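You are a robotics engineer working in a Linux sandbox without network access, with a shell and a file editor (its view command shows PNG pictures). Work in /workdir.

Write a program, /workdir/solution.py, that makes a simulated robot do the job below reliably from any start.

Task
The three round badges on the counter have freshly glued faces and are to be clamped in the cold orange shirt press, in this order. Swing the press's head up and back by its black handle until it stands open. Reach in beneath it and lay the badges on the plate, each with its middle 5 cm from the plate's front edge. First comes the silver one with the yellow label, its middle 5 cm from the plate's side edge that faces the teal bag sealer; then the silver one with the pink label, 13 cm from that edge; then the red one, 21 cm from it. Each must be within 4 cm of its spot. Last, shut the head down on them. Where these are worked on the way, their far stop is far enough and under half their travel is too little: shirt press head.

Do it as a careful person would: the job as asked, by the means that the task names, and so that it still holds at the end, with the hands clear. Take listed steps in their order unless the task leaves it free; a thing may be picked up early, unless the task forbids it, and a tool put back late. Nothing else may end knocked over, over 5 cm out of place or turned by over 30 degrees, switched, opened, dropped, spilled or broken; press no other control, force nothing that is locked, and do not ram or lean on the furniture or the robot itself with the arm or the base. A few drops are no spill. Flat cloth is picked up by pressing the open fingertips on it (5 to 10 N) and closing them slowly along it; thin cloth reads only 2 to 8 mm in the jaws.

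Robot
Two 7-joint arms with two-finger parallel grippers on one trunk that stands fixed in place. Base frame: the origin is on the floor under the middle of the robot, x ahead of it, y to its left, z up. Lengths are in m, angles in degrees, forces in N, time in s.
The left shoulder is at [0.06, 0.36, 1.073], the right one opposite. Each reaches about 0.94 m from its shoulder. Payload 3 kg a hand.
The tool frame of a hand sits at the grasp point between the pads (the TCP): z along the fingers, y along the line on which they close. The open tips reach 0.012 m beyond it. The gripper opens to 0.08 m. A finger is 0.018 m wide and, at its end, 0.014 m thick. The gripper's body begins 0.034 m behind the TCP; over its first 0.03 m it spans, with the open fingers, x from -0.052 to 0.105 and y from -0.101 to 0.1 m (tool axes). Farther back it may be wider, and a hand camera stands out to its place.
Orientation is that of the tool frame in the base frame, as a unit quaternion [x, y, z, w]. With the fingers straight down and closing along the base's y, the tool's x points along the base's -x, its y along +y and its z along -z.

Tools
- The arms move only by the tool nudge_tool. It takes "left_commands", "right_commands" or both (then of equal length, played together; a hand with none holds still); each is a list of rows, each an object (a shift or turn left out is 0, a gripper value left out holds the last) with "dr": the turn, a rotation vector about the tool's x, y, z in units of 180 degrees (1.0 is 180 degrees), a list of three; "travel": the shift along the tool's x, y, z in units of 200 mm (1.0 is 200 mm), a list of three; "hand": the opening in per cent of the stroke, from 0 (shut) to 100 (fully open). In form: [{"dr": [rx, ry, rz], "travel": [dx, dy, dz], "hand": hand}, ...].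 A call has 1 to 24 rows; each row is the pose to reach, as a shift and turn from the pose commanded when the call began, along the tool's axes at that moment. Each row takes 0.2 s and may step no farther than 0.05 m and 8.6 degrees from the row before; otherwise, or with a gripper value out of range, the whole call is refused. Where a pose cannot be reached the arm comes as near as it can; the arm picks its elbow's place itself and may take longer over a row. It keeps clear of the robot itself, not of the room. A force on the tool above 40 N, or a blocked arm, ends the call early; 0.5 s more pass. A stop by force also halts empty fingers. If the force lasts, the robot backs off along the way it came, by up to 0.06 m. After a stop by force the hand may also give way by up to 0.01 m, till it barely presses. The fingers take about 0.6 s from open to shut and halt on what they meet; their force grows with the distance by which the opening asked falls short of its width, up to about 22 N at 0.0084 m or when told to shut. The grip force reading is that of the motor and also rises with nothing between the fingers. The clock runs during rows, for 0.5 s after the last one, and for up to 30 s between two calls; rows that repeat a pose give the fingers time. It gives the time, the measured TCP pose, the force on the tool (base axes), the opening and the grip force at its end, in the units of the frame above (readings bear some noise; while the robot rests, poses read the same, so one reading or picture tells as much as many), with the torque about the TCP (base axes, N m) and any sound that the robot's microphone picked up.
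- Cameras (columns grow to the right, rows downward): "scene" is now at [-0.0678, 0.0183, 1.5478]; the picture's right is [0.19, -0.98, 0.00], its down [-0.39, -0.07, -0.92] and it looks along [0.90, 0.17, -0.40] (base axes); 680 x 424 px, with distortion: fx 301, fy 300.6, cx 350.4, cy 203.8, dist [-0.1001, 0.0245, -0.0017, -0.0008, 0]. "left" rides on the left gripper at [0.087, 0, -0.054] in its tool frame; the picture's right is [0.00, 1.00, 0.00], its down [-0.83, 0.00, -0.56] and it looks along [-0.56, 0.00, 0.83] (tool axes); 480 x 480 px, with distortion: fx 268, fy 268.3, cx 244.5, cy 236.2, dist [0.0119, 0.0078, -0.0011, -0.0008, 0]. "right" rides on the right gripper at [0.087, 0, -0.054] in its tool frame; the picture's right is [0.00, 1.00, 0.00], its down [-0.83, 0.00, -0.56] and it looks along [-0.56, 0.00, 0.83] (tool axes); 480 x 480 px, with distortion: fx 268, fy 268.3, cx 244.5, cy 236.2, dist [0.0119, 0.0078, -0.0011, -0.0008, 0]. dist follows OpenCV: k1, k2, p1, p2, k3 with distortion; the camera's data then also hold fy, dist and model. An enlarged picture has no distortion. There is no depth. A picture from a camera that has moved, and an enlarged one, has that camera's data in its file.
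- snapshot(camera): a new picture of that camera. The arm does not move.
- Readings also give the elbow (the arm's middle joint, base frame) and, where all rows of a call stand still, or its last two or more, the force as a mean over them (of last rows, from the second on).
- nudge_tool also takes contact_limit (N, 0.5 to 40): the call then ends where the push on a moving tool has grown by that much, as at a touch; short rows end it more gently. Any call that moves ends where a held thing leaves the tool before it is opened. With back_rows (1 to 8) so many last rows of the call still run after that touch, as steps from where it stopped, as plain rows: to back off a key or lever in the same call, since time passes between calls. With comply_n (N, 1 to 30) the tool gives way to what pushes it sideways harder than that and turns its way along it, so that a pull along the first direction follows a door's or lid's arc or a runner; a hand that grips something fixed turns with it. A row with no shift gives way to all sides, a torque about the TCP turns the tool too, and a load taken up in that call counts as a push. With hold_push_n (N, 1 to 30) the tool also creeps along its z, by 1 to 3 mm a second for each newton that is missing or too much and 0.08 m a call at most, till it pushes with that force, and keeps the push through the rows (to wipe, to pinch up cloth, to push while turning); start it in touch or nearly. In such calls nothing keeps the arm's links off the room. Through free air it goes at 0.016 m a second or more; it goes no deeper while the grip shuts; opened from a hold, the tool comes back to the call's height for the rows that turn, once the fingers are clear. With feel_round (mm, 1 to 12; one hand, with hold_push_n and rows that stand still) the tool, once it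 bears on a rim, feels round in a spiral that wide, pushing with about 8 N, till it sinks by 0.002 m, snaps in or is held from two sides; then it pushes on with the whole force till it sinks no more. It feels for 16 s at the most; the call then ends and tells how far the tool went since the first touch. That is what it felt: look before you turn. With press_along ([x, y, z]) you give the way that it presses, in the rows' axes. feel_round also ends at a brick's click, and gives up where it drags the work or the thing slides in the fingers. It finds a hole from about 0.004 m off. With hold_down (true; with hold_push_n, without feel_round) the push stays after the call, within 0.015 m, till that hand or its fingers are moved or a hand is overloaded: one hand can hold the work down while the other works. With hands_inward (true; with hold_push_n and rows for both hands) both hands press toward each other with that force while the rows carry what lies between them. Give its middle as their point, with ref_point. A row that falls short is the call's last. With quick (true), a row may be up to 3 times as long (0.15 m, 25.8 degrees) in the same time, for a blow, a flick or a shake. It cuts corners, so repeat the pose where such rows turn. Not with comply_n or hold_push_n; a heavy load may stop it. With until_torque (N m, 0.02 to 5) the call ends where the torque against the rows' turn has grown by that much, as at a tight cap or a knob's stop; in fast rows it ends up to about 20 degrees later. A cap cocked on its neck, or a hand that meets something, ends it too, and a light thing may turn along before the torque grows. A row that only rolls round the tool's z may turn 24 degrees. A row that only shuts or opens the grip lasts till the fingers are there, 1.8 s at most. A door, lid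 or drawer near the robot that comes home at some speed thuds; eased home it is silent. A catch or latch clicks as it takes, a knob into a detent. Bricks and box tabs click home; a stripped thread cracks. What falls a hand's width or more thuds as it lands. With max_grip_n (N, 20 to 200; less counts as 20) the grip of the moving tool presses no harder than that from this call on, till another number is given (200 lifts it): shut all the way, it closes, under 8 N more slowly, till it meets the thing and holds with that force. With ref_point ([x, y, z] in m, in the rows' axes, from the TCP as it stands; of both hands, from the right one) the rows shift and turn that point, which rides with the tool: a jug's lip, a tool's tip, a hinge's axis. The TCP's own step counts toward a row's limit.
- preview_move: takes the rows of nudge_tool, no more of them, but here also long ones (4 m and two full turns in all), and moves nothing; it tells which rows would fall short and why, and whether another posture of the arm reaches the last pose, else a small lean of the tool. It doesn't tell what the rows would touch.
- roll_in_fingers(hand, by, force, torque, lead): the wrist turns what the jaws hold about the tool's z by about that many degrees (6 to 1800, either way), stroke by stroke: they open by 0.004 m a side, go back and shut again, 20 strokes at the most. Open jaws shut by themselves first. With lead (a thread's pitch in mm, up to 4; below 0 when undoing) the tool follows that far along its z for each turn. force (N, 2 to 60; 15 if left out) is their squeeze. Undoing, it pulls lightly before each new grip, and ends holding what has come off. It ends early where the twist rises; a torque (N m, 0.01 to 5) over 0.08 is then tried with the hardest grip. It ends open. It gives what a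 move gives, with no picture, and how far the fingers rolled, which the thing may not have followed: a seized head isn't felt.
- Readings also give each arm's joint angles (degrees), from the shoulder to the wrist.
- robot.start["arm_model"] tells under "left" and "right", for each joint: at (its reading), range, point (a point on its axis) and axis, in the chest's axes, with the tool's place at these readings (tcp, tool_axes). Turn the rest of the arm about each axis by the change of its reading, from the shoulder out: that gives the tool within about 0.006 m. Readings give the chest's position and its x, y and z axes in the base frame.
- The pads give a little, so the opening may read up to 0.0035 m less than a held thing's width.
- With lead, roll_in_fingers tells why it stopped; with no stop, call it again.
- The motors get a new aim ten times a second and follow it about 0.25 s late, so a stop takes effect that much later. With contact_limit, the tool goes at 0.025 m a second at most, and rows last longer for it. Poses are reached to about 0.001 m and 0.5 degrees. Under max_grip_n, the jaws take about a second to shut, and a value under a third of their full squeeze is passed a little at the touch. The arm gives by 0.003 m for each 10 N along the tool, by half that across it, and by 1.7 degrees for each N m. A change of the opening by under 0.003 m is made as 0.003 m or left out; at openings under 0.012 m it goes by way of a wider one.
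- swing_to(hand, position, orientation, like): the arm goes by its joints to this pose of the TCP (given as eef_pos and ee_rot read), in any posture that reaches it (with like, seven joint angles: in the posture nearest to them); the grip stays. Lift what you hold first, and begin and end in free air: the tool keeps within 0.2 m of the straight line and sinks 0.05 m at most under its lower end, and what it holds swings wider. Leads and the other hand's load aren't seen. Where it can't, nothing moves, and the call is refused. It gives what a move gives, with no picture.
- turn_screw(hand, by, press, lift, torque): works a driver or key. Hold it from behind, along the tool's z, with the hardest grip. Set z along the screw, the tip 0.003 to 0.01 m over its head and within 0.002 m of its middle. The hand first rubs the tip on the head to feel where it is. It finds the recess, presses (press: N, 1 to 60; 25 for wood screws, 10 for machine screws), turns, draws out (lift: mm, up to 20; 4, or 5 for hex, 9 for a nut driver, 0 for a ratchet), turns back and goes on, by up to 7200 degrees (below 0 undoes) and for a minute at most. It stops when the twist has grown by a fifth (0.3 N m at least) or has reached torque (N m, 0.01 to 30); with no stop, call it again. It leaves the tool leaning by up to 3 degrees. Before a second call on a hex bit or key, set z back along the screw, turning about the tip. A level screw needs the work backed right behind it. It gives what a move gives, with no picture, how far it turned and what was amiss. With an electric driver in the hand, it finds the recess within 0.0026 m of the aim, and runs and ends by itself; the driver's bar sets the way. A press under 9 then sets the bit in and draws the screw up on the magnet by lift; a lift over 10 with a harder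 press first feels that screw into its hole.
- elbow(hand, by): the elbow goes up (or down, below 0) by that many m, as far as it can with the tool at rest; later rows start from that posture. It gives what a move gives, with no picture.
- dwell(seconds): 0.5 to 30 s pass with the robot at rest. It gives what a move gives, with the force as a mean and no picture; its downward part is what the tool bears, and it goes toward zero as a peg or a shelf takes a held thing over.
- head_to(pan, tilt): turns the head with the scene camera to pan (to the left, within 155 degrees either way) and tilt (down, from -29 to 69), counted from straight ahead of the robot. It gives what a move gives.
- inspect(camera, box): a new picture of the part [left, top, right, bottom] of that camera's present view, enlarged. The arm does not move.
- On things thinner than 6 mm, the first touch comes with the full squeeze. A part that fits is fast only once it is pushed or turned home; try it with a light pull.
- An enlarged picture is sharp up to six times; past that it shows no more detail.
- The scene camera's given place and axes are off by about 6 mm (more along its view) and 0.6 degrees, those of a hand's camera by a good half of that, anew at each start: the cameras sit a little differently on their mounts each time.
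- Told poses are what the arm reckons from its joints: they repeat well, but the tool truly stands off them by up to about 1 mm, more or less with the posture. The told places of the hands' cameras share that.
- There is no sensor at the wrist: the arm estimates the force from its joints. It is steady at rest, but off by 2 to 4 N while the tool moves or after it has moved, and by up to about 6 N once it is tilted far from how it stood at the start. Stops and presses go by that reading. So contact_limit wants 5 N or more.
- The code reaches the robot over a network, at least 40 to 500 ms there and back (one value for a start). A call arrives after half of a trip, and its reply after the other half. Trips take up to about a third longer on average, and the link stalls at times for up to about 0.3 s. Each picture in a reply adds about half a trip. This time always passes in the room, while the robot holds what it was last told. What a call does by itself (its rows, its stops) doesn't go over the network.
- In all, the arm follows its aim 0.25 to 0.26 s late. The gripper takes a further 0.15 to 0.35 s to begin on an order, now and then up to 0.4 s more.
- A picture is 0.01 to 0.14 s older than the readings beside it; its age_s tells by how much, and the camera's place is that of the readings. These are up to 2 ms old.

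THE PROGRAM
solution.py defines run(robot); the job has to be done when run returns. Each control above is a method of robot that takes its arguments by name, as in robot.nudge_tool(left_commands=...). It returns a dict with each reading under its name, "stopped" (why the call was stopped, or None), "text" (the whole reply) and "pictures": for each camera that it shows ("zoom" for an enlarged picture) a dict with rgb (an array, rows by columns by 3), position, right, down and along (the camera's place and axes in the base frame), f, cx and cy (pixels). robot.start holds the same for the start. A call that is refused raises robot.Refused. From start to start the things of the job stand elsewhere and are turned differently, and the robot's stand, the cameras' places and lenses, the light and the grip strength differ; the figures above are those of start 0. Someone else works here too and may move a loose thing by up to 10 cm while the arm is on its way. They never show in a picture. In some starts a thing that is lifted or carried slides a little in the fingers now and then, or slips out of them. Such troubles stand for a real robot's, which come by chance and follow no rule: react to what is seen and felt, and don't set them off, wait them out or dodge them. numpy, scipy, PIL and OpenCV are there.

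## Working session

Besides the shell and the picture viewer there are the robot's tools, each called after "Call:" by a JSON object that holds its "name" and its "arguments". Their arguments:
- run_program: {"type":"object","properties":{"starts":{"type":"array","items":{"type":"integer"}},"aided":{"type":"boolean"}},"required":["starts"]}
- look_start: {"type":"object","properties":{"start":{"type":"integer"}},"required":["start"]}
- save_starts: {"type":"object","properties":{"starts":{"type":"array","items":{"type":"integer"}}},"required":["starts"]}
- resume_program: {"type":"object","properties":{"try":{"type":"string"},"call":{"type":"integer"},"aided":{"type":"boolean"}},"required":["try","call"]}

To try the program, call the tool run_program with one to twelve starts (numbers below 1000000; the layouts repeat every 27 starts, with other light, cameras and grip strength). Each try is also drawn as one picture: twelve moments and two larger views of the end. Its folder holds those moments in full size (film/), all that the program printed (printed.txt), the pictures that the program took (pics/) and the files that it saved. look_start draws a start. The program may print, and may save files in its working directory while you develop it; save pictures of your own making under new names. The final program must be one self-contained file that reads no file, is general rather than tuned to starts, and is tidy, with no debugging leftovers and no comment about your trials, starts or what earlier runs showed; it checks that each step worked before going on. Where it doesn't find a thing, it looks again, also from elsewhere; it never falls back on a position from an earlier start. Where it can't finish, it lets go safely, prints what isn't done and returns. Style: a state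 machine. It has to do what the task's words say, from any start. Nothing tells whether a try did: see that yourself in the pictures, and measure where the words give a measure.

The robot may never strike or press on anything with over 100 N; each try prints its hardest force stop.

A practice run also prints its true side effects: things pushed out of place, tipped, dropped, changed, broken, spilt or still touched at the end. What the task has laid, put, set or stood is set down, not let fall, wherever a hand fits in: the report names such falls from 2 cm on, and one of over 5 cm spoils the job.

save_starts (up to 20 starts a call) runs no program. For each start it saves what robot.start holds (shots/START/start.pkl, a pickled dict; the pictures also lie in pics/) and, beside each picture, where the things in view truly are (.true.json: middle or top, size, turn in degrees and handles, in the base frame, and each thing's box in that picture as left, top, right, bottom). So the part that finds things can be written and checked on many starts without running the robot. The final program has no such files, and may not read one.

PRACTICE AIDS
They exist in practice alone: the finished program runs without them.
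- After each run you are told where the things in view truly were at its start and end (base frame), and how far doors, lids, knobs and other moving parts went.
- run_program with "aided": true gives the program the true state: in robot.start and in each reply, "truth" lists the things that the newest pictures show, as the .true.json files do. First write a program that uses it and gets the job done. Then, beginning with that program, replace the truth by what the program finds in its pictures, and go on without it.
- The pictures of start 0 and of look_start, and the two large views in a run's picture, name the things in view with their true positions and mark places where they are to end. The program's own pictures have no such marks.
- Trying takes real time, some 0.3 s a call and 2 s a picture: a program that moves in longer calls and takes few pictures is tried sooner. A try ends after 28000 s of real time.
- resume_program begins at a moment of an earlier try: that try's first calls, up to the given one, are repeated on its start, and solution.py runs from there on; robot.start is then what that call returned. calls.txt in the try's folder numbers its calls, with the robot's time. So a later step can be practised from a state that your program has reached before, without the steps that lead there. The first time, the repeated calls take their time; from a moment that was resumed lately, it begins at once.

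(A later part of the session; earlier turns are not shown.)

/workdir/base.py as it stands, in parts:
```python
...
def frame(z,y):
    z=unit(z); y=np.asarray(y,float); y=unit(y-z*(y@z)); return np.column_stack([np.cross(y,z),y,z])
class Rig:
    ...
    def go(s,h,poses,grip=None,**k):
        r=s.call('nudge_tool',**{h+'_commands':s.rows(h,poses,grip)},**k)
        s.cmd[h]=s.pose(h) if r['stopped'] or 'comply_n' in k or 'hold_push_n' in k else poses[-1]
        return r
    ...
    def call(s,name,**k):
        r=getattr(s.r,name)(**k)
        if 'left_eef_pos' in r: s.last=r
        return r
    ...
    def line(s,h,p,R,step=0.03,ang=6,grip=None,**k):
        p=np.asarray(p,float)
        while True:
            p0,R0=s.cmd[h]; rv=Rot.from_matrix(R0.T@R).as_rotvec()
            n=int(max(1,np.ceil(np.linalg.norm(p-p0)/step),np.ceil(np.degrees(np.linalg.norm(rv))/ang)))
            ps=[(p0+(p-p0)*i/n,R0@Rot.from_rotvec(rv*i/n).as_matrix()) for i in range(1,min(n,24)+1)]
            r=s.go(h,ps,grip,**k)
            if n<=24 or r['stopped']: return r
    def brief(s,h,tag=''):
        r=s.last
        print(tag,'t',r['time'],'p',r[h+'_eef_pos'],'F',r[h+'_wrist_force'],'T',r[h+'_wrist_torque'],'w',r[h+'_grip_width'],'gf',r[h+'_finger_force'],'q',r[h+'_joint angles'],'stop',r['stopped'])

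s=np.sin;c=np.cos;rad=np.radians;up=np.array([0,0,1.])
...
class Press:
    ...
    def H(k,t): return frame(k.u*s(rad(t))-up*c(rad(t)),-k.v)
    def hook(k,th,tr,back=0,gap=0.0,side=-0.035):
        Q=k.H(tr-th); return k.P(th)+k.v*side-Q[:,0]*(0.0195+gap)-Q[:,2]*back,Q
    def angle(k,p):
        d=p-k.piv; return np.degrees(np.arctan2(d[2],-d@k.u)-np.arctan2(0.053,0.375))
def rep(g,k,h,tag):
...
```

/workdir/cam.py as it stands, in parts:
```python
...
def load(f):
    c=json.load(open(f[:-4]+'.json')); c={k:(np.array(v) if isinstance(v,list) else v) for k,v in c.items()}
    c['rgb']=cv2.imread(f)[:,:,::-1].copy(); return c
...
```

```bash
cd /workdir; cat > kin.py <<'E'
from base import *
from scipy.optimize import least_squares
class Arm:
    def __init__(s,start,h):
        m=start['arm_model'][h]
        C=np.array(start['chest axes']).T; o=np.array(start['chest position'])
        s.at=np.radians(m['at']); s.lim=np.radians(m['range'])
        s.pt=np.array(m['point'])@C.T+o; s.ax=np.array(m['axis'])@C.T; s.ax/=np.linalg.norm(s.ax,axis=1)[:,None]
        s.tcp=C@m['tcp']+o; s.R=C@np.array(m['tool_axes']).T
    def fk(s,q):
        R=np.eye(3); t=np.zeros(3); P=[];A=[]
        for i in range(7):
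            P.append(R@s.pt[i]+t); A.append(R@s.ax[i])
            Ri=cv2.Rodrigues(s.ax[i]*(q[i]-s.at[i]))[0]
            t=t+R@(s.pt[i]-Ri@s.pt[i]); R=R@Ri
        return R@s.tcp+t,R@s.R,np.array(P),np.array(A)
    def ik(s,p,R,q0,it=80):
        q=np.array(q0,float)
        for _ in range(it):
            p1,R1,P,A=s.fk(q)
            e=np.r_[p-p1,0.3*cv2.Rodrigues(R@R1.T)[0][:,0]]
            if np.linalg.norm(e)<2e-4: break
            J=np.r_[np.cross(A,p1-P).T,0.3*A.T]
            for _2 in range(2):
                dq=J.T@np.linalg.solve(J@J.T+4e-4*np.eye(6),e)
                hit=(q+dq<s.lim[:,0])|(q+dq>s.lim[:,1])
                if not hit.any(): break
                J=J*~hit
            q=np.clip(q+dq*min(1,0.4/max(abs(dq).max(),1e-9)),*s.lim.T)
        return q,np.linalg.norm(e)
class Fake:
    def __init__(s,n):
        s.start=pickle.load(open(f'shots/{n}/start.pkl','rb'))
        s.start['truth']=sum([json.load(open(f'shots/{n}/pics/000_{c}.true.json'))['things'] for c in ('scene','left','right')],[])
E
cat > t1.py <<'E'
from kin import *
rng=np.random.default_rng(0)
for n in (12,26):
    f=Fake(n); k=Press(f); A=Arm(f.start,'right')
    for phi in (0,25,-25,45,-45):
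      for t in (30,40,50,60,70):
        p,Q=k.hook(0,t,side=0); Z=Rot.from_rotvec(up*rad(phi)).as_matrix(); Q=Z@Q; p=k.P(0)-Q[:,0]*0.02
        sols=[]
        for i in range(12):
            q,e=A.ik(p,Q,A.at if i==0 else rng.uniform(*A.lim.T))
            if e<1e-3: sols.append((min((q-A.lim[:,0]).min(),(A.lim[:,1]-q).min()),q))
        if sols:
            b=max(sols,key=lambda x:x[0]); P=A.fk(b[1])[2]
            print(n,phi,t,len(sols),'margin %.0f'%np.degrees(b[0]),np.degrees(b[1]).round(),'elb',P[3].round(2),'wr',P[4].round(2))
        else: print(n,phi,t,'none')
E
python3 t1.py
```

```text
12 0 30 none
12 0 40 none
12 0 50 3 margin 8 [ -50.  -46.  -15.  166. -156.  -11.  -42.] elb [-0.07 -0.24  1.35] wr [ 0.14 -0.55  1.22]
12 0 60 none
12 0 70 none
12 25 30 2 margin 2 [-119.  -94.   49.  172.   80.  100.   92.] elb [ 0.27 -0.11  1.1 ] wr [ 0.18 -0.48  1.22]
12 25 40 2 margin 4 [ -39.  -32.  -34.  156. -152.  -29.  -75.] elb [-0.06 -0.33  1.38] wr [ 0.12 -0.64  1.21]
12 25 50 1 margin 3 [-13. -53. -45. 159. 161. -20. -23.] elb [-0.17 -0.37  1.31] wr [ 0.15 -0.59  1.23]
12 25 60 1 margin 0 [ -18.  -55.  -64.  163. -164.  -13.  -79.] elb [-0.19 -0.36  1.28] wr [ 0.07 -0.62  1.15]
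12 25 70 5 margin 5 [-13. -70. -62. 167. 159.  -8. -39.] elb [-0.23 -0.37  1.22] wr [ 0.08 -0.59  1.17]
12 -25 30 2 margin 1 [-163.   98.  130.  173.  -81.   97. -103.] elb [-0.23 -0.52  1.08] wr [ 0.14 -0.5   1.21]
12 -25 40 3 margin 6 [-48. -34.  23. 158. 147. -27.  71.] elb [ 0.01 -0.25  1.38] wr [ 0.31 -0.46  1.22]
12 -25 50 1 margin 10 [ 101.   52. -148.  163. -154.  -17.    1.] elb [ 0.06 -0.15  1.32] wr [ 0.23 -0.49  1.24]
12 -25 60 1 margin 0 [ -76.  -57.   41.  167. -164.   -8.   22.] elb [ 0.06 -0.12  1.3 ] wr [ 0.25 -0.45  1.21]
12 -25 70 none
12 45 30 2 margin 9 [  48.   88. -130.  165.   78.  111.   66.] elb [ 0.32 -0.17  1.14] wr [ 0.18 -0.52  1.24]
12 45 40 6 margin 3 [-96. -58.  26. 171.  67.  73.  73.] elb [ 0.12 -0.14  1.3 ] wr [ 0.14 -0.52  1.22]
12 45 50 3 margin 2 [-126.  -74.   45.  172.   87.  106.   61.] elb [ 0.28 -0.16  1.22] wr [ 0.13 -0.53  1.2 ]
12 45 60 1 margin 4 [  4. -69. -69. 152. 159. -29. -49.] elb [-0.22 -0.46  1.21] wr [ 0.11 -0.67  1.19]
12 45 70 1 margin 6 [   1.  -58.  -91.  154. -154.  -27. -114.] elb [-0.21 -0.45  1.24] wr [ 0.06 -0.68  1.07]
12 -45 30 none
12 -45 40 1 margin 0 [ -96.  -48.   53.  150. -163.  -33.   33.] elb [ 0.15 -0.17  1.32] wr [ 0.32 -0.51  1.25]
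12 -45 50 1 margin 1 [ -95.  -57.   58.  154. -163.  -27.   39.] elb [ 0.15 -0.13  1.28] wr [ 0.33 -0.48  1.22]
12 -45 60 1 margin 9 [-88. -49.  76. 158. 151. -24. 105.] elb [ 0.13 -0.13  1.3 ] wr [ 0.36 -0.4   1.12]
12 -45 70 none
26 0 30 none
26 0 40 1 margin 6 [-15. -34.   9. 161. 135. -27.  76.] elb [-0.04 -0.32  1.38] wr [ 0.31 -0.38  1.21]
26 0 50 1 margin 6 [ -59.  -50.   16.  168. -132.  -14.  -40.] elb [-0.02 -0.18  1.34] wr [ 0.21 -0.48  1.22]
26 0 60 none
26 0 70 2 margin 0 [ 129.   58. -145.  174. -164.    7.   17.] elb [-0.05 -0.15  1.3 ] wr [ 0.24 -0.39  1.18]
26 25 30 2 margin 0 [ -46.  -29.    0.  151. -156.  -33.  -44.] elb [ 0.   -0.3   1.39] wr [ 0.26 -0.57  1.25]
26 25 40 none
26 25 50 none
26 25 60 none
26 25 70 none
26 -25 30 3 margin 6 [ 41. -85. -49. 168. -78.  99. -81.] elb [-0.13 -0.61  1.15] wr [ 0.22 -0.46  1.23]
26 -25 40 4 margin 1 [-134.   90.  130.  173.  -89.  107.  -77.] elb [-0.11 -0.63  1.13] wr [ 0.22 -0.44  1.21]
26 -25 50 none
26 -25 60 none
26 -25 70 3 margin 5 [ -73.  -45.   95.  169.  111.  -27. -201.] elb [ 0.07 -0.12  1.29] wr [ 0.29 -0.31  1.03]
26 45 30 none
26 45 40 4 margin 0 [-160.   54.  135.  155.  141.  -33.    4.] elb [-0.13 -0.49  1.31] wr [ 0.26 -0.53  1.26]
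26 45 50 2 margin 4 [  9. -53. -49. 157. 160. -21. -24.] elb [-0.15 -0.46  1.31] wr [ 0.22 -0.57  1.23]
26 45 60 3 margin 9 [  -0.  -49.  -74.  165. -137.  -16. -115.] elb [-0.16 -0.44  1.3 ] wr [ 0.13 -0.61  1.11]
26 45 70 1 margin 1 [   4.  -62.  -96.  173. -116.   -9. -158.] elb [-0.22 -0.46  1.21] wr [ 0.11 -0.56  1.03]
26 -45 30 2 margin 10 [ 17. -52. -30. 164. -56.  74. -70.] elb [-0.12 -0.46  1.32] wr [ 0.26 -0.44  1.24]
26 -45 40 5 margin 11 [ 61. -83. -53. 163. -83. 121. -52.] elb [-0.03 -0.66  1.16] wr [ 0.27 -0.42  1.23]
26 -45 50 3 margin 4 [-20. -44.  12. 170. -52.  56. -69.] elb [-0.09 -0.29  1.36] wr [ 0.26 -0.38  1.19]
26 -45 60 2 margin 6 [ 51. -57. -46. 168. -85. 108. -46.] elb [-0.04 -0.58  1.29] wr [ 0.28 -0.37  1.19]
26 -45 70 1 margin 4 [  77.  -85.  -66.  170. -109.  150.  -47.] elb [ 0.06 -0.68  1.14] wr [ 0.28 -0.35  1.16]
```

```bash
cd /workdir; cat base.py > solution.py; cat >> solution.py <<'E'
def run(robot):
    g=Rig(robot); h='right'; k=Press(robot)
    near=(k.piv-[0.06,-0.36,0])@k.u<0.8
    if near:
        tt=lambda th: np.interp(th,[0,20,55],[22,30,12])
        def pose(x,y=0.041,z=-0.0165):
            Q=k.R(tt(x)); return k.P(x)-Q[:,1]*y-Q[:,2]*z,Q
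        off=np.array([0,0.041,-0.0165])
        g.line(h,k.P(0)+up*0.2+k.u*0.03,k.R(5))
        g.line(h,*pose(0,0.02,0.05));g.brief(h)
        g.line(h,*pose(0,0.02,-0.0205),step=0.015);g.brief(h); rep(g,k,h,'in')
        g.line(h,*pose(0,0.055,-0.0205),step=0.003,contact_limit=6); rep(g,k,h,'lat')
        g.line(h,*pose(0,0.04,-0.0205),step=0.01)
        g.call('snapshot',camera='scene')
        speed=lambda a: np.interp(a,[0,30],[1.5,2.5])
    else:
        tr=lambda th: np.interp(th,[0,25,55],[66,70,92])
        def pose(x,back=-0.003,gap=0): return k.hook(x,tr(x),back,gap)
        off=np.array([0.0195,0,-0.003])
        g.line(h,k.P(0)+up*0.2-k.u*0.1,k.R(10),grip=0)
        g.line(h,k.P(0)+up*0.12-k.u*0.1,k.H(30))
        g.line(h,*pose(0,0.07,0.005))
        g.line(h,*pose(0,-0.003,0.005),step=0.015)
        speed=lambda a: 3
    def cur():
        p,Q=g.pose(h); return k.angle(p+Q@off)
    for i in range(45):
        a=cur()
        if a<40: xs=np.arange(a+speed(a),50,speed(a))[:24]
        elif a<48: xs=np.arange(a+1,53,1)[:24]
        else: xs=np.arange(a+0.4,58,0.4)[:24]
        g.go(h,[pose(x) for x in xs]); b=rep(g,k,h,f'{a:.1f}>{cur():.1f}')
        if cur()>54.3 : break
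        if b<cur()-5: break
    g.brief(h); g.call('snapshot',camera='scene')
    a=cur()
    if near:
        g.line(h,*pose(a-0.5,0.02,-0.02),step=0.01);g.line(h,*pose(a-0.5,0.02,0.06)); rep(g,k,h,'out')
        tt=lambda th: np.interp(th,[0,55],[5,5])
        g.line(h,*pose(a,0,0.06)); g.line(h,*pose(a,0,0),step=0.015); g.line(h,*pose(a,0,0),grip=0); rep(g,k,h,'grip')
        over=lambda x: pose(x,0,0)
    else:
        g.line(h,*pose(a,-0.003,0.003),step=0.01);g.line(h,*pose(a,0.08,0.003)); rep(g,k,h,'out')
        def over(x,back=-0.003,gap=0):
            Q=k.H(np.interp(x,[0,55],[62,100])-x); return k.P(x)-k.v*0.035+Q[:,0]*(0.0195+gap)-Q[:,2]*back,Q
        g.line(h,*over(a,0.08,0.007));g.line(h,*over(a,-0.003,0.007),step=0.015); rep(g,k,h,'over'); g.brief(h)
    for b in (45,35,25,15,5):
        g.go(h,[over(x) for x in np.linspace(a,b,7)[1:]]); a=b; rep(g,k,h,f'down {b}')
    g.go(h,[over(x) for x in np.linspace(5,-2,20)[1:]],contact_limit=12); rep(g,k,h,'home'); g.brief(h)
    g.line(h,*g.pose(h),grip=100 if near else 0); p,Q=g.cmd[h]; g.line(h,p+up*0.06,Q); rep(g,k,h,'clear')
E
```

```text
(no output)
```

Call:
{"name": "run_program", "arguments": {"starts": [12,15], "aided": true}}

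```text
start 12: the program ran to its end; ended at 84 s after 95 calls; force stops 30, the hardest at 47 N; side effects: none; picture: runs/010_start12/film.png
truly, at the start (base frame, m): shirt press head middle [0.373, -0.705, 0.979], turned to -0.0 degrees (shut 0.0, open 55.0); badge blank middle [0.676, -0.075, 0.883], turned 134.0 degrees; shirt press platen top [0.363, -0.695, 0.955], turned -135.0 degrees; badge blank middle [0.697, -0.174, 0.883], turned -28.0 degrees; pin badge middle [0.807, -0.085, 0.883], turned 102.0 degrees
truly, at the end (base frame, m): shirt press head middle [0.373, -0.705, 0.979], turned to -0.0 degrees (shut 0.0, open 55.0); badge blank middle [0.676, -0.075, 0.883], turned 134.0 degrees; shirt press platen top [0.363, -0.695, 0.955], turned -135.0 degrees; badge blank middle [0.697, -0.174, 0.883], turned -28.0 degrees; pin badge middle [0.807, -0.085, 0.883], turned 102.0 degrees; shirt press heat knob middle [0.193, -0.511, 0.898], turned to 0.0 degrees (shut 0.0, open 120.0); shirt press power switch middle [0.274, -0.437, 0.906], turned to -7.0 degrees (shut -7.0, open 7.0)
truly, parts that move: shirt press head turns from 0 (shut) to 55 (open) degrees: -0 at the start, -0 to 55 on the way, -0 at the end; shirt press heat knob turns from 0 (shut) to 120 (open) degrees: 0 at the start, 0 to 0 on the way, 0 at the end; shirt press power switch turns from -7 (shut) to 7 (open) degrees: -7 at the start, -7 to -7 on the way, -7 at the end
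.8 0.08 ('3', '43')
14.4>15.8 ang 16.8 bar [ -0.  37. -22.] F -1.0 0.5 1.3 0.08 ('3', '44')
15.8>17.0 ang 18.0 bar [  0.  36. -21.] F -1.3 -1.2 0.2 0.08 ('3', '43')
17.0>18.1 ang 19.8 bar [ -0.  33. -24.] F -1.0 -1.3 -0.4 0.08 ('3', '43')
18.1>20.1 ang 21.2 bar [ -0.  35. -22.] F -0.7 -0.4 -0.3 0.08 ('3', '42')
20.1>21.5 ang 22.3 bar [  0.  37. -21.] F -0.2 -0.0 0.4 0.08 ('3', '43')
21.5>22.6 ang 23.3 bar [ -0.  38. -20.] F -1.3 -0.4 0.1 0.08 ('3', '42')
22.6>23.6 ang 25.1 bar [ -0.  34. -24.] F -0.9 -0.3 1.4 0.08 ('3', '42')
23.6>25.6 ang 26.4 bar [  0.  37. -21.] F -1.8 1.1 -1.1 0.08 ('3', '42')
25.6>26.7 ang 28.2 bar [ -0.  34. -23.] F 0.1 -0.6 0.8 0.08 ('3', '42')
26.7>28.6 ang 29.7 bar [ -0.  35. -22.] F -0.6 0.5 1.2 0.08 ('3', '42')
28.6>30.1 ang 30.9 bar [ -0.  37. -21.] F 0.3 0.3 0.8 0.08 ('3', '41')
30.1>31.4 ang 33.4 bar [  0.  30. -25.] F -0.4 0.2 -0.6 0.08 ('3', '41')
31.4>33.9 ang 35.2 bar [ -0.  34. -22.] F -0.8 -0.3 0.7 0.08 ('3', '41')
33.9>47.4 ang 47.4 bar [ -0.  41. -16.] F -36.4 6.1 0.8 0.08 None
47.4>51.2 ang 51.2 bar [ -0.  41. -16.] F -34.3 3.3 -0.6 0.08 None
51.2>55.1 ang 55.0 bar [ -0.  42. -18.] F -5.2 -3.0 -0.6 0.08 ('14', '47')
 t 58.8 p [0.4468, -0.7779, 1.3291] F [-2.7, 1.9, -5.0] T [-0.19, -0.33, 0.05] w 0.08 gf 0.0 q [45.2, -23.3, -73.2, 86.5, -25.7, 87.9, -76.1] stop stopped in row 14 (right hand): the force on the tool passed its limit at 47 N (the readings are from after the stop); the commanded pose is now the measured one
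out ang 54.2 bar [-0. 23. 62.] F -0.4 -0.9 0.9 0.08 None
grip ang 54.3 bar [ 0. -0.  3.] F -19.6 10.3 -1.5 0.0197 None
down 45 ang 45.4 bar [-0. -1.  2.] F 8.0 -1.7 0.3 0.0197 None
down 35 ang 35.3 bar [-0. -0.  1.] F 6.8 -4.3 0.4 0.0197 None
down 25 ang 25.3 bar [-0. -1.  0.] F 5.4 -3.7 -0.6 0.0197 None
down 15 ang 15.3 bar [-0. -0.  1.] F 3.8 -5.5 -1.3 0.0197 None
down 5 ang 5.2 bar [-0.  0.  2.] F 4.7 -7.7 -0.6 0.0197 None
home ang -0.0 bar [-0.  0.  2.] F 1.1 -3.2 0.6 0.0197 stopped in row 18 (right hand): the force on the tool changed by as much as was asked; the commanded pose now lies on the row's line, as far along as the tool got
 t 81.0 p [0.2707, -0.603, 1.0546] F [2.8, -1.9, 0.6] T [-0.03, 0.07, 0.01] w 0.0197 gf 36.8 q [3.4, -64.7, -46.6, 158.6, -44.9, 75.6, -56.5] stop stopped in row 18 (right hand): the force on the tool changed by as much as was asked; the commanded pose now lies on the row's line, as far along as the tool got
clear ang -0.0 bar [-0.  4. 62.] F -0.9 1.4 0.6 0.0795 None

start 15: the program crashed; ended at 66 s after 83 calls; force stops 39, the hardest at 48 N; side effects: heat press head is still touched; picture: runs/010_start15/film.png
truly, at the start (base frame, m): shirt press head middle [0.762, -0.135, 0.979], turned to -0.0 degrees (shut 0.0, open 55.0); badge blank middle [0.725, 0.296, 0.883], turned -165.0 degrees; shirt press platen top [0.748, -0.135, 0.955], turned -90.0 degrees; badge blank middle [0.736, 0.417, 0.883], turned 164.0 degrees; pin badge middle [0.591, 0.58, 0.883], turned -27.0 degrees
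truly, at the end (base frame, m): shirt press head middle [0.804, -0.135, 1.134], turned to 40.6 degrees (shut 0.0, open 55.0); badge blank middle [0.725, 0.296, 0.883], turned -165.0 degrees; shirt press platen top [0.748, -0.135, 0.955], turned -90.0 degrees; badge blank middle [0.736, 0.417, 0.883], turned 164.0 degrees; pin badge middle [0.591, 0.58, 0.883], turned -27.0 degrees; shirt press heat knob middle [0.497, -0.125, 0.898], turned to 0.0 degrees (shut 0.0, open 120.0)
truly, parts that move: shirt press head turns from 0 (shut) to 55 (open) degrees: -0 at the start, -0 to 40.7 on the way, 40.6 at the end; shirt press heat knob turns from 0 (shut) to 120 (open) degrees: 0 at the start, 0 to 0 on the way, 0 at the end; shirt press power switch turns from -7 (shut) to 7 (open) degrees: -7 at the start, -7 to -7 on the way, -7 at the end
5 bar [20. -0. -8.] F -1.6 0.4 1.6 0.0 ('3', '42')
31.3>31.9 ang 32.1 bar [20.  0. -8.] F -1.1 0.8 1.1 0.0 ('3', '42')
31.9>32.3 ang 32.6 bar [ 21.   0. -10.] F 0.1 0.1 2.2 0.0 ('3', '42')
32.3>32.7 ang 33.0 bar [ 20.   0. -11.] F -2.6 2.0 1.7 0.0002 ('3', '42')
32.7>33.0 ang 33.4 bar [ 21.   0. -12.] F 1.1 -0.1 1.2 0.0002 ('3', '46')
33.0>33.1 ang 33.5 bar [ 20.   0. -13.] F -3.1 1.8 -0.3 0.0002 ('3', '45')
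33.1>33.5 ang 34.0 bar [ 21.   0. -14.] F 1.5 3.4 1.4 0.0 ('3', '45')
33.5>33.7 ang 34.2 bar [ 21.   0. -14.] F -0.7 1.7 0.7 0.0002 ('3', '47')
33.7>34.1 ang 34.7 bar [ 21.   0. -15.] F 2.1 1.4 0.4 0.0 ('3', '44')
34.1>34.4 ang 34.9 bar [ 21.   0. -15.] F 0.5 0.8 2.1 0.0 ('3', '46')
34.4>34.6 ang 35.2 bar [ 21.   0. -16.] F 2.3 0.1 1.1 0.0 ('3', '45')
34.6>35.2 ang 35.8 bar [ 21.   0. -16.] F 3.1 0.8 0.3 0.0 ('3', '45')
35.2>35.8 ang 36.4 bar [ 21.   0. -15.] F 3.4 2.9 1.4 0.0 ('3', '44')
35.8>36.3 ang 36.9 bar [ 21.   0. -14.] F 3.5 0.8 1.0 0.0 ('3', '46')
36.3>36.8 ang 37.4 bar [ 21.   0. -14.] F 3.0 3.1 1.4 0.0 ('3', '45')
36.8>37.5 ang 38.1 bar [ 21.   0. -13.] F 2.3 3.8 1.8 0.0 ('3', '46')
37.5>38.0 ang 38.6 bar [ 22.   0. -13.] F 3.5 4.1 1.0 0.0 ('3', '46')
38.0>38.4 ang 38.9 bar [ 21.   0. -12.] F 3.6 3.5 -0.8 0.0 ('3', '46')
38.4>38.7 ang 39.2 bar [ 21.   0. -12.] F 4.9 3.2 0.7 0.0 ('3', '46')
38.7>39.4 ang 39.8 bar [ 21.   0. -11.] F 4.1 2.9 0.6 0.0 ('3', '46')
39.4>40.0 ang 40.4 bar [ 21.   0. -11.] F 4.7 1.8 -0.2 0.0 ('3', '46')
40.0>39.2 ang 39.6 bar [ 21.   0. -12.] F 2.7 2.8 1.2 0.0 ('4', '45')
39.2>39.7 ang 40.2 bar [ 21.   0. -13.] F 3.9 0.6 1.3 0.0 ('3', '44')
39.7>40.1 ang 40.7 bar [ 22.   0. -13.] F 6.4 1.8 0.8 0.0 ('3', '46')
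Traceback (most recent call last):
  File "solution.py", line 95, in run
    g.go(h,[pose(x) for x in xs]); b=rep(g,k,h,f'{a:.1f}>{cur():.1f}')
    ~~~~^^^^^^^^^^^^^^^^^^^^^^^^^
  File "solution.py", line 11, in go
    r=s.call('nudge_tool',**{h+'_commands':s.rows(h,poses,grip)},**k)
  File "solution.py", line 17, in call
    r=getattr(s.r,name)(**k)
Refused: row 1 steps farther than a row can; nothing moved
```

```bash
cd /workdir; head -18 runs/010_start12/printed.txt | cut -c1-170; head -16 runs/010_start15/printed.txt | cut -c1-150; ls runs/010_start15/film
```

```text
 t 5.0 p [0.2705, -0.6029, 1.1071] F [0.6, -0.6, -0.4] T [0.2, -0.03, -0.02] w 0.08 gf 0.0 q [3.7, -80.0, -41.8, 162.2, -54.5, 75.9, -51.9] stop None
 t 6.7 p [0.2891, -0.6218, 1.0415] F [-1.1, -0.9, 0.2] T [0.19, -0.14, 0.05] w 0.08 gf 0.1 q [4.4, -74.2, -54.5, 165.3, -66.3, 66.1, -49.0] stop None
in ang -0.0 bar [ -0.  20. -20.] F 0.2 0.2 -1.4 0.08 None
lat ang -0.0 bar [ -0.  42. -20.] F -1.4 1.5 -0.3 0.08 stopped in row 10 (right hand): the force on the tool changed by as much as was asked; the commanded pose now lies 
-0.6>0.3 ang 0.6 bar [  0.  40. -18.] F -0.8 -0.7 0.6 0.08 ('4', '42')
0.3>0.7 ang 1.5 bar [ -0.  39. -21.] F -1.5 0.4 -0.5 0.08 ('4', '43')
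0.7>1.8 ang 2.1 bar [ -0.  40. -18.] F -0.9 -1.4 -0.2 0.08 ('4', '42')
1.8>2.2 ang 3.2 bar [  0.  37. -22.] F -1.3 0.1 -0.4 0.08 ('3', '42')
2.2>3.4 ang 3.7 bar [ -0.  40. -18.] F -0.9 0.3 0.1 0.08 ('4', '43')
3.4>3.8 ang 4.7 bar [ -0.  38. -22.] F -0.7 0.3 0.4 0.08 ('3', '42')
3.8>5.0 ang 5.2 bar [ -0.  40. -17.] F -1.7 -0.4 1.7 0.08 ('4', '42')
5.0>5.4 ang 5.9 bar [ -0.  39. -19.] F 0.0 0.7 1.3 0.08 ('3', '43')
5.4>6.1 ang 7.1 bar [ -0.  37. -22.] F -1.3 0.0 0.8 0.08 ('3', '43')
6.1>7.2 ang 8.4 bar [  0.  37. -24.] F -1.8 -0.4 -0.6 0.08 ('4', '42')
7.2>8.6 ang 9.7 bar [ -0.  37. -22.] F -1.4 -0.1 -0.4 0.08 ('4', '42')
8.6>9.8 ang 10.8 bar [  0.  37. -21.] F -1.3 0.6 -0.1 0.08 ('4', '44')
9.8>11.0 ang 12.0 bar [ -0.  37. -22.] F -0.5 0.3 -0.8 0.08 ('3', '44')
11.0>12.2 ang 12.8 bar [ -0.  38. -20.] F -1.8 -0.7 0.1 0.08 ('3', '44')
-0.7>0.9 ang 3.0 bar [33.  0. -6.] F -0.6 1.4 1.1 0.0101 ('3', '43')
0.9>3.7 ang 5.4 bar [30.  0. -5.] F -0.9 1.9 0.5 0.0 ('4', '43')
3.7>6.2 ang 8.1 bar [32.  0. -6.] F 0.7 1.5 1.6 0.0 ('3', '45')
6.2>8.5 ang 10.8 bar [34.  0. -8.] F -1.4 1.9 1.6 0.0 ('3', '45')
8.5>11.3 ang 13.7 bar [35.  0. -8.] F 0.6 1.3 1.5 0.0 ('3', '46')
11.3>14.1 ang 16.5 bar [34.  0. -8.] F -0.2 1.1 1.3 0.0 ('3', '48')
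14.1>16.9 ang 18.2 bar [27. -0. -9.] F 0.1 0.7 0.1 0.0 ('3', '47')
16.9>18.6 ang 21.0 bar [35.  0. -8.] F -0.4 0.3 0.8 0.0 ('3', '46')
18.6>21.1 ang 22.3 bar [26. -0. -8.] F 0.6 1.8 0.6 0.0 ('3', '46')
21.1>22.6 ang 24.1 bar [28.  0. -8.] F -0.8 0.5 -0.1 0.0 ('3', '44')
22.6>24.4 ang 25.9 bar [28.  0. -8.] F -0.4 1.0 2.0 0.0 ('3', '45')
24.4>26.2 ang 27.8 bar [29.  0. -8.] F 0.4 2.9 2.9 0.0 ('3', '45')
26.2>28.2 ang 29.2 bar [25. -0. -7.] F -0.5 1.4 1.8 0.0 ('3', '44')
28.2>29.6 ang 30.0 bar [21. -0. -8.] F -0.8 0.7 2.1 0.0 ('3', '44')
29.6>30.3 ang 30.6 bar [20.  0. -8.] F -0.6 0.4 1.0 0.0 ('3', '42')
30.3>31.3 ang 31.5 bar [20. -0. -8.] F -1.6 0.4 1.6 0.0 ('3', '42')
00_0s.png
01_8s.png
02_14s.png
03_20s.png
04_26s.png
05_31s.png
06_42s.png
07_47s.png
08_53s.png
09_58s.png
10_64s.png
11_66s.png
```

View /workdir/runs/010_start15/film.png

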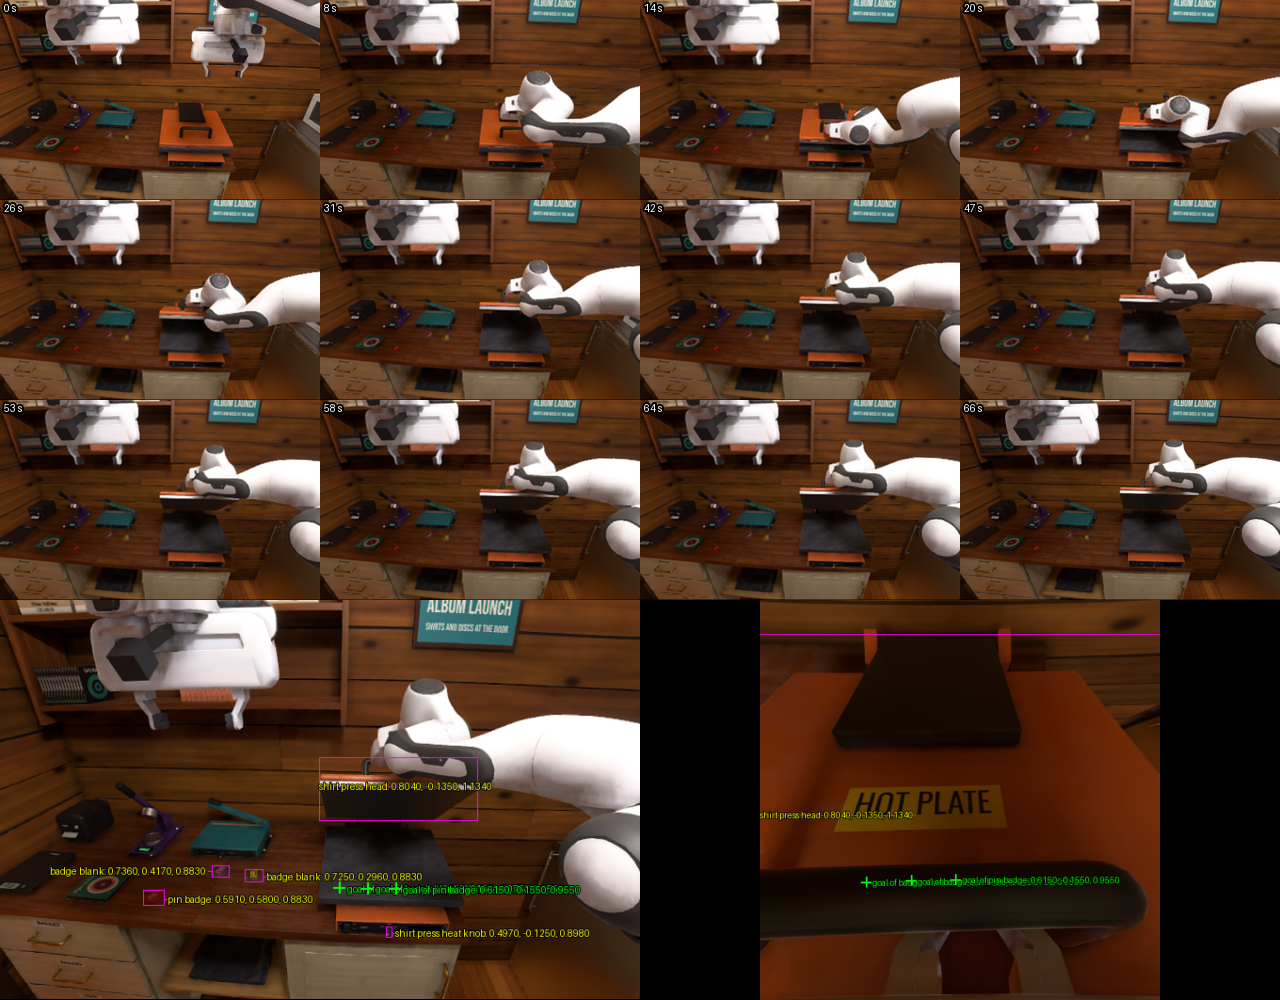

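```bash
cd /workdir; cat base.py > solution.py; cat >> solution.py <<'E'
def run(robot):
    g=Rig(robot); h='right'; k=Press(robot)
    g.line(h,k.P(0)+up*0.2-k.u*0.1,k.R(10),grip=0)
    g.line(h,k.P(0)+up*0.12-k.u*0.1,k.H(30))
    g.line(h,[0.56,-0.17,1.1],k.H(75))
    R=frame([0.0,-1,0.0],[0,0,1]); R=Rot.from_rotvec([0,0,0]).as_matrix()@frame([0,-s(rad(56)),-c(rad(56))],[1,0,0])
    g.line('left',[0.5,0.25,1.25],frame([0,0,-1],[0,1,0]))
    g.line('left',[0.5,0.16,1.12],R); g.call('snapshot',camera='left')
    g.line('left',[0.5,0.3,1.3],frame([0,0,-1],[0,1,0]))
    for t,xs in ((90,(0.58,0.593,0.601)),(75,(0.58,0.59,0.6,0.61)),(60,(0.6,))):
      for x in xs:
        z=1.055 if x<0.605 else 1.04
        g.line(h,[x-0.03,-0.15,z],k.H(t)); g.line(h,[x,-0.15,z if x<0.595 else 1.035],k.H(t),contact_limit=8)
        r=g.line(h,[x,-0.15,0.99],k.H(t),step=0.004,contact_limit=6)
        p,Q=g.pose(h); e=np.array([0.558,p[1],0.99])
        print(t,x,'tcp',p,'edge in tool',Q.T@(e-p),'F',r[h+'_wrist_force'],'T',r[h+'_wrist_torque'],r[h+'_joint angles'],bool(r['stopped']))
        g.line(h,p+up*0.01-k.u*0.02,k.H(t))
E
```

```text
(no output)
```

Call:
{"name": "run_program", "arguments": {"starts": [15], "aided": true}}

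```text
start 15: the program ran to its end; ended at 78 s after 39 calls; force stops 2, the hardest at 40 N; side effects: none; picture: runs/011_start15/film.png
truly, at the start (base frame, m): shirt press head middle [0.762, -0.135, 0.979], turned to -0.0 degrees (shut 0.0, open 55.0); badge blank middle [0.725, 0.296, 0.883], turned -165.0 degrees; shirt press platen top [0.748, -0.135, 0.955], turned -90.0 degrees; badge blank middle [0.736, 0.417, 0.883], turned 164.0 degrees; pin badge middle [0.591, 0.58, 0.883], turned -27.0 degrees
truly, at the end (base frame, m): shirt press head middle [0.762, -0.135, 0.979], turned to -0.0 degrees (shut 0.0, open 55.0); badge blank middle [0.725, 0.296, 0.883], turned -165.0 degrees; badge blank middle [0.736, 0.417, 0.883], turned 164.0 degrees; pin badge middle [0.591, 0.58, 0.883], turned -27.0 degrees; shirt press heat knob middle [0.497, -0.125, 0.898], turned to 0.0 degrees (shut 0.0, open 120.0); shirt press power switch middle [0.503, -0.015, 0.906], turned to -7.0 degrees (shut -7.0, open 7.0)
truly, parts that move: shirt press head turns from 0 (shut) to 55 (open) degrees: -0 at the start, -0 to -0 on the way, -0 at the end; shirt press heat knob turns from 0 (shut) to 120 (open) degrees: 0 at the start, 0 to 0 on the way, 0 at the end; shirt press power switch turns from -7 (shut) to 7 (open) degrees: -7 at the start, -7 to -7 on the way, -7 at the end
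90 0.58 tcp [ 0.5804 -0.1498  1.0037] edge in tool [-0.0137  0.     -0.0224] F [-2.3, 2.0, 3.0] T [-0.21, 0.72, -0.16] [16.0, 4.1, 14.6, 146.8, -146.0, 65.5, -16.8] True
90 0.593 tcp [ 0.5925 -0.1502  1.007 ] edge in tool [-0.017   0.0001 -0.0345] F [-4.3, 0.7, 2.6] T [0.01, 0.51, -0.13] [15.5, 4.9, 14.1, 144.8, -146.8, 64.3, -17.1] True
90 0.601 tcp [ 0.5986 -0.1497  1.0112] edge in tool [-0.0212 -0.0001 -0.0406] F [-1.6, 2.3, 2.6] T [-0.21, 0.59, -0.46] [15.3, 5.1, 13.9, 143.8, -147.2, 63.6, -17.4] True
75 0.58 tcp [ 0.5808 -0.1497  1.005 ] edge in tool [-0.0204  0.0001 -0.0182] F [-1.3, 2.3, 1.6] T [-0.31, 0.39, -0.17] [14.5, 0.1, 12.5, 142.1, -140.1, 43.0, -23.9] True
75 0.59 tcp [ 0.5902 -0.1502  1.0051] edge in tool [-0.0229 -0.0001 -0.0272] F [-2.0, 1.1, 0.6] T [-0.23, 0.34, -0.09] [14.2, 1.3, 12.2, 140.6, -140.3, 42.6, -24.8] True
75 0.6 tcp [ 0.6    -0.1499  1.0049] edge in tool [-0.0252  0.0001 -0.0367] F [-2.4, 2.7, 1.4] T [-0.32, 0.3, -0.23] [13.9, 2.6, 11.9, 138.9, -140.9, 42.2, -24.3] True
75 0.61 tcp [ 0.6091 -0.1504  1.005 ] edge in tool [-0.0277  0.0001 -0.0455] F [-1.6, 2.9, 1.3] T [-0.38, 0.45, -0.34] [13.6, 3.8, 11.6, 137.3, -141.5, 41.8, -24.5] True
60 0.6 tcp [ 0.6005 -0.1497  1.0069] edge in tool [-0.036  -0.0001 -0.0283] F [-2.7, 1.9, 1.3] T [-0.33, 0.32, -0.12] [11.2, 2.4, 10.0, 133.3, -125.1, 23.1, -42.2] True
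```

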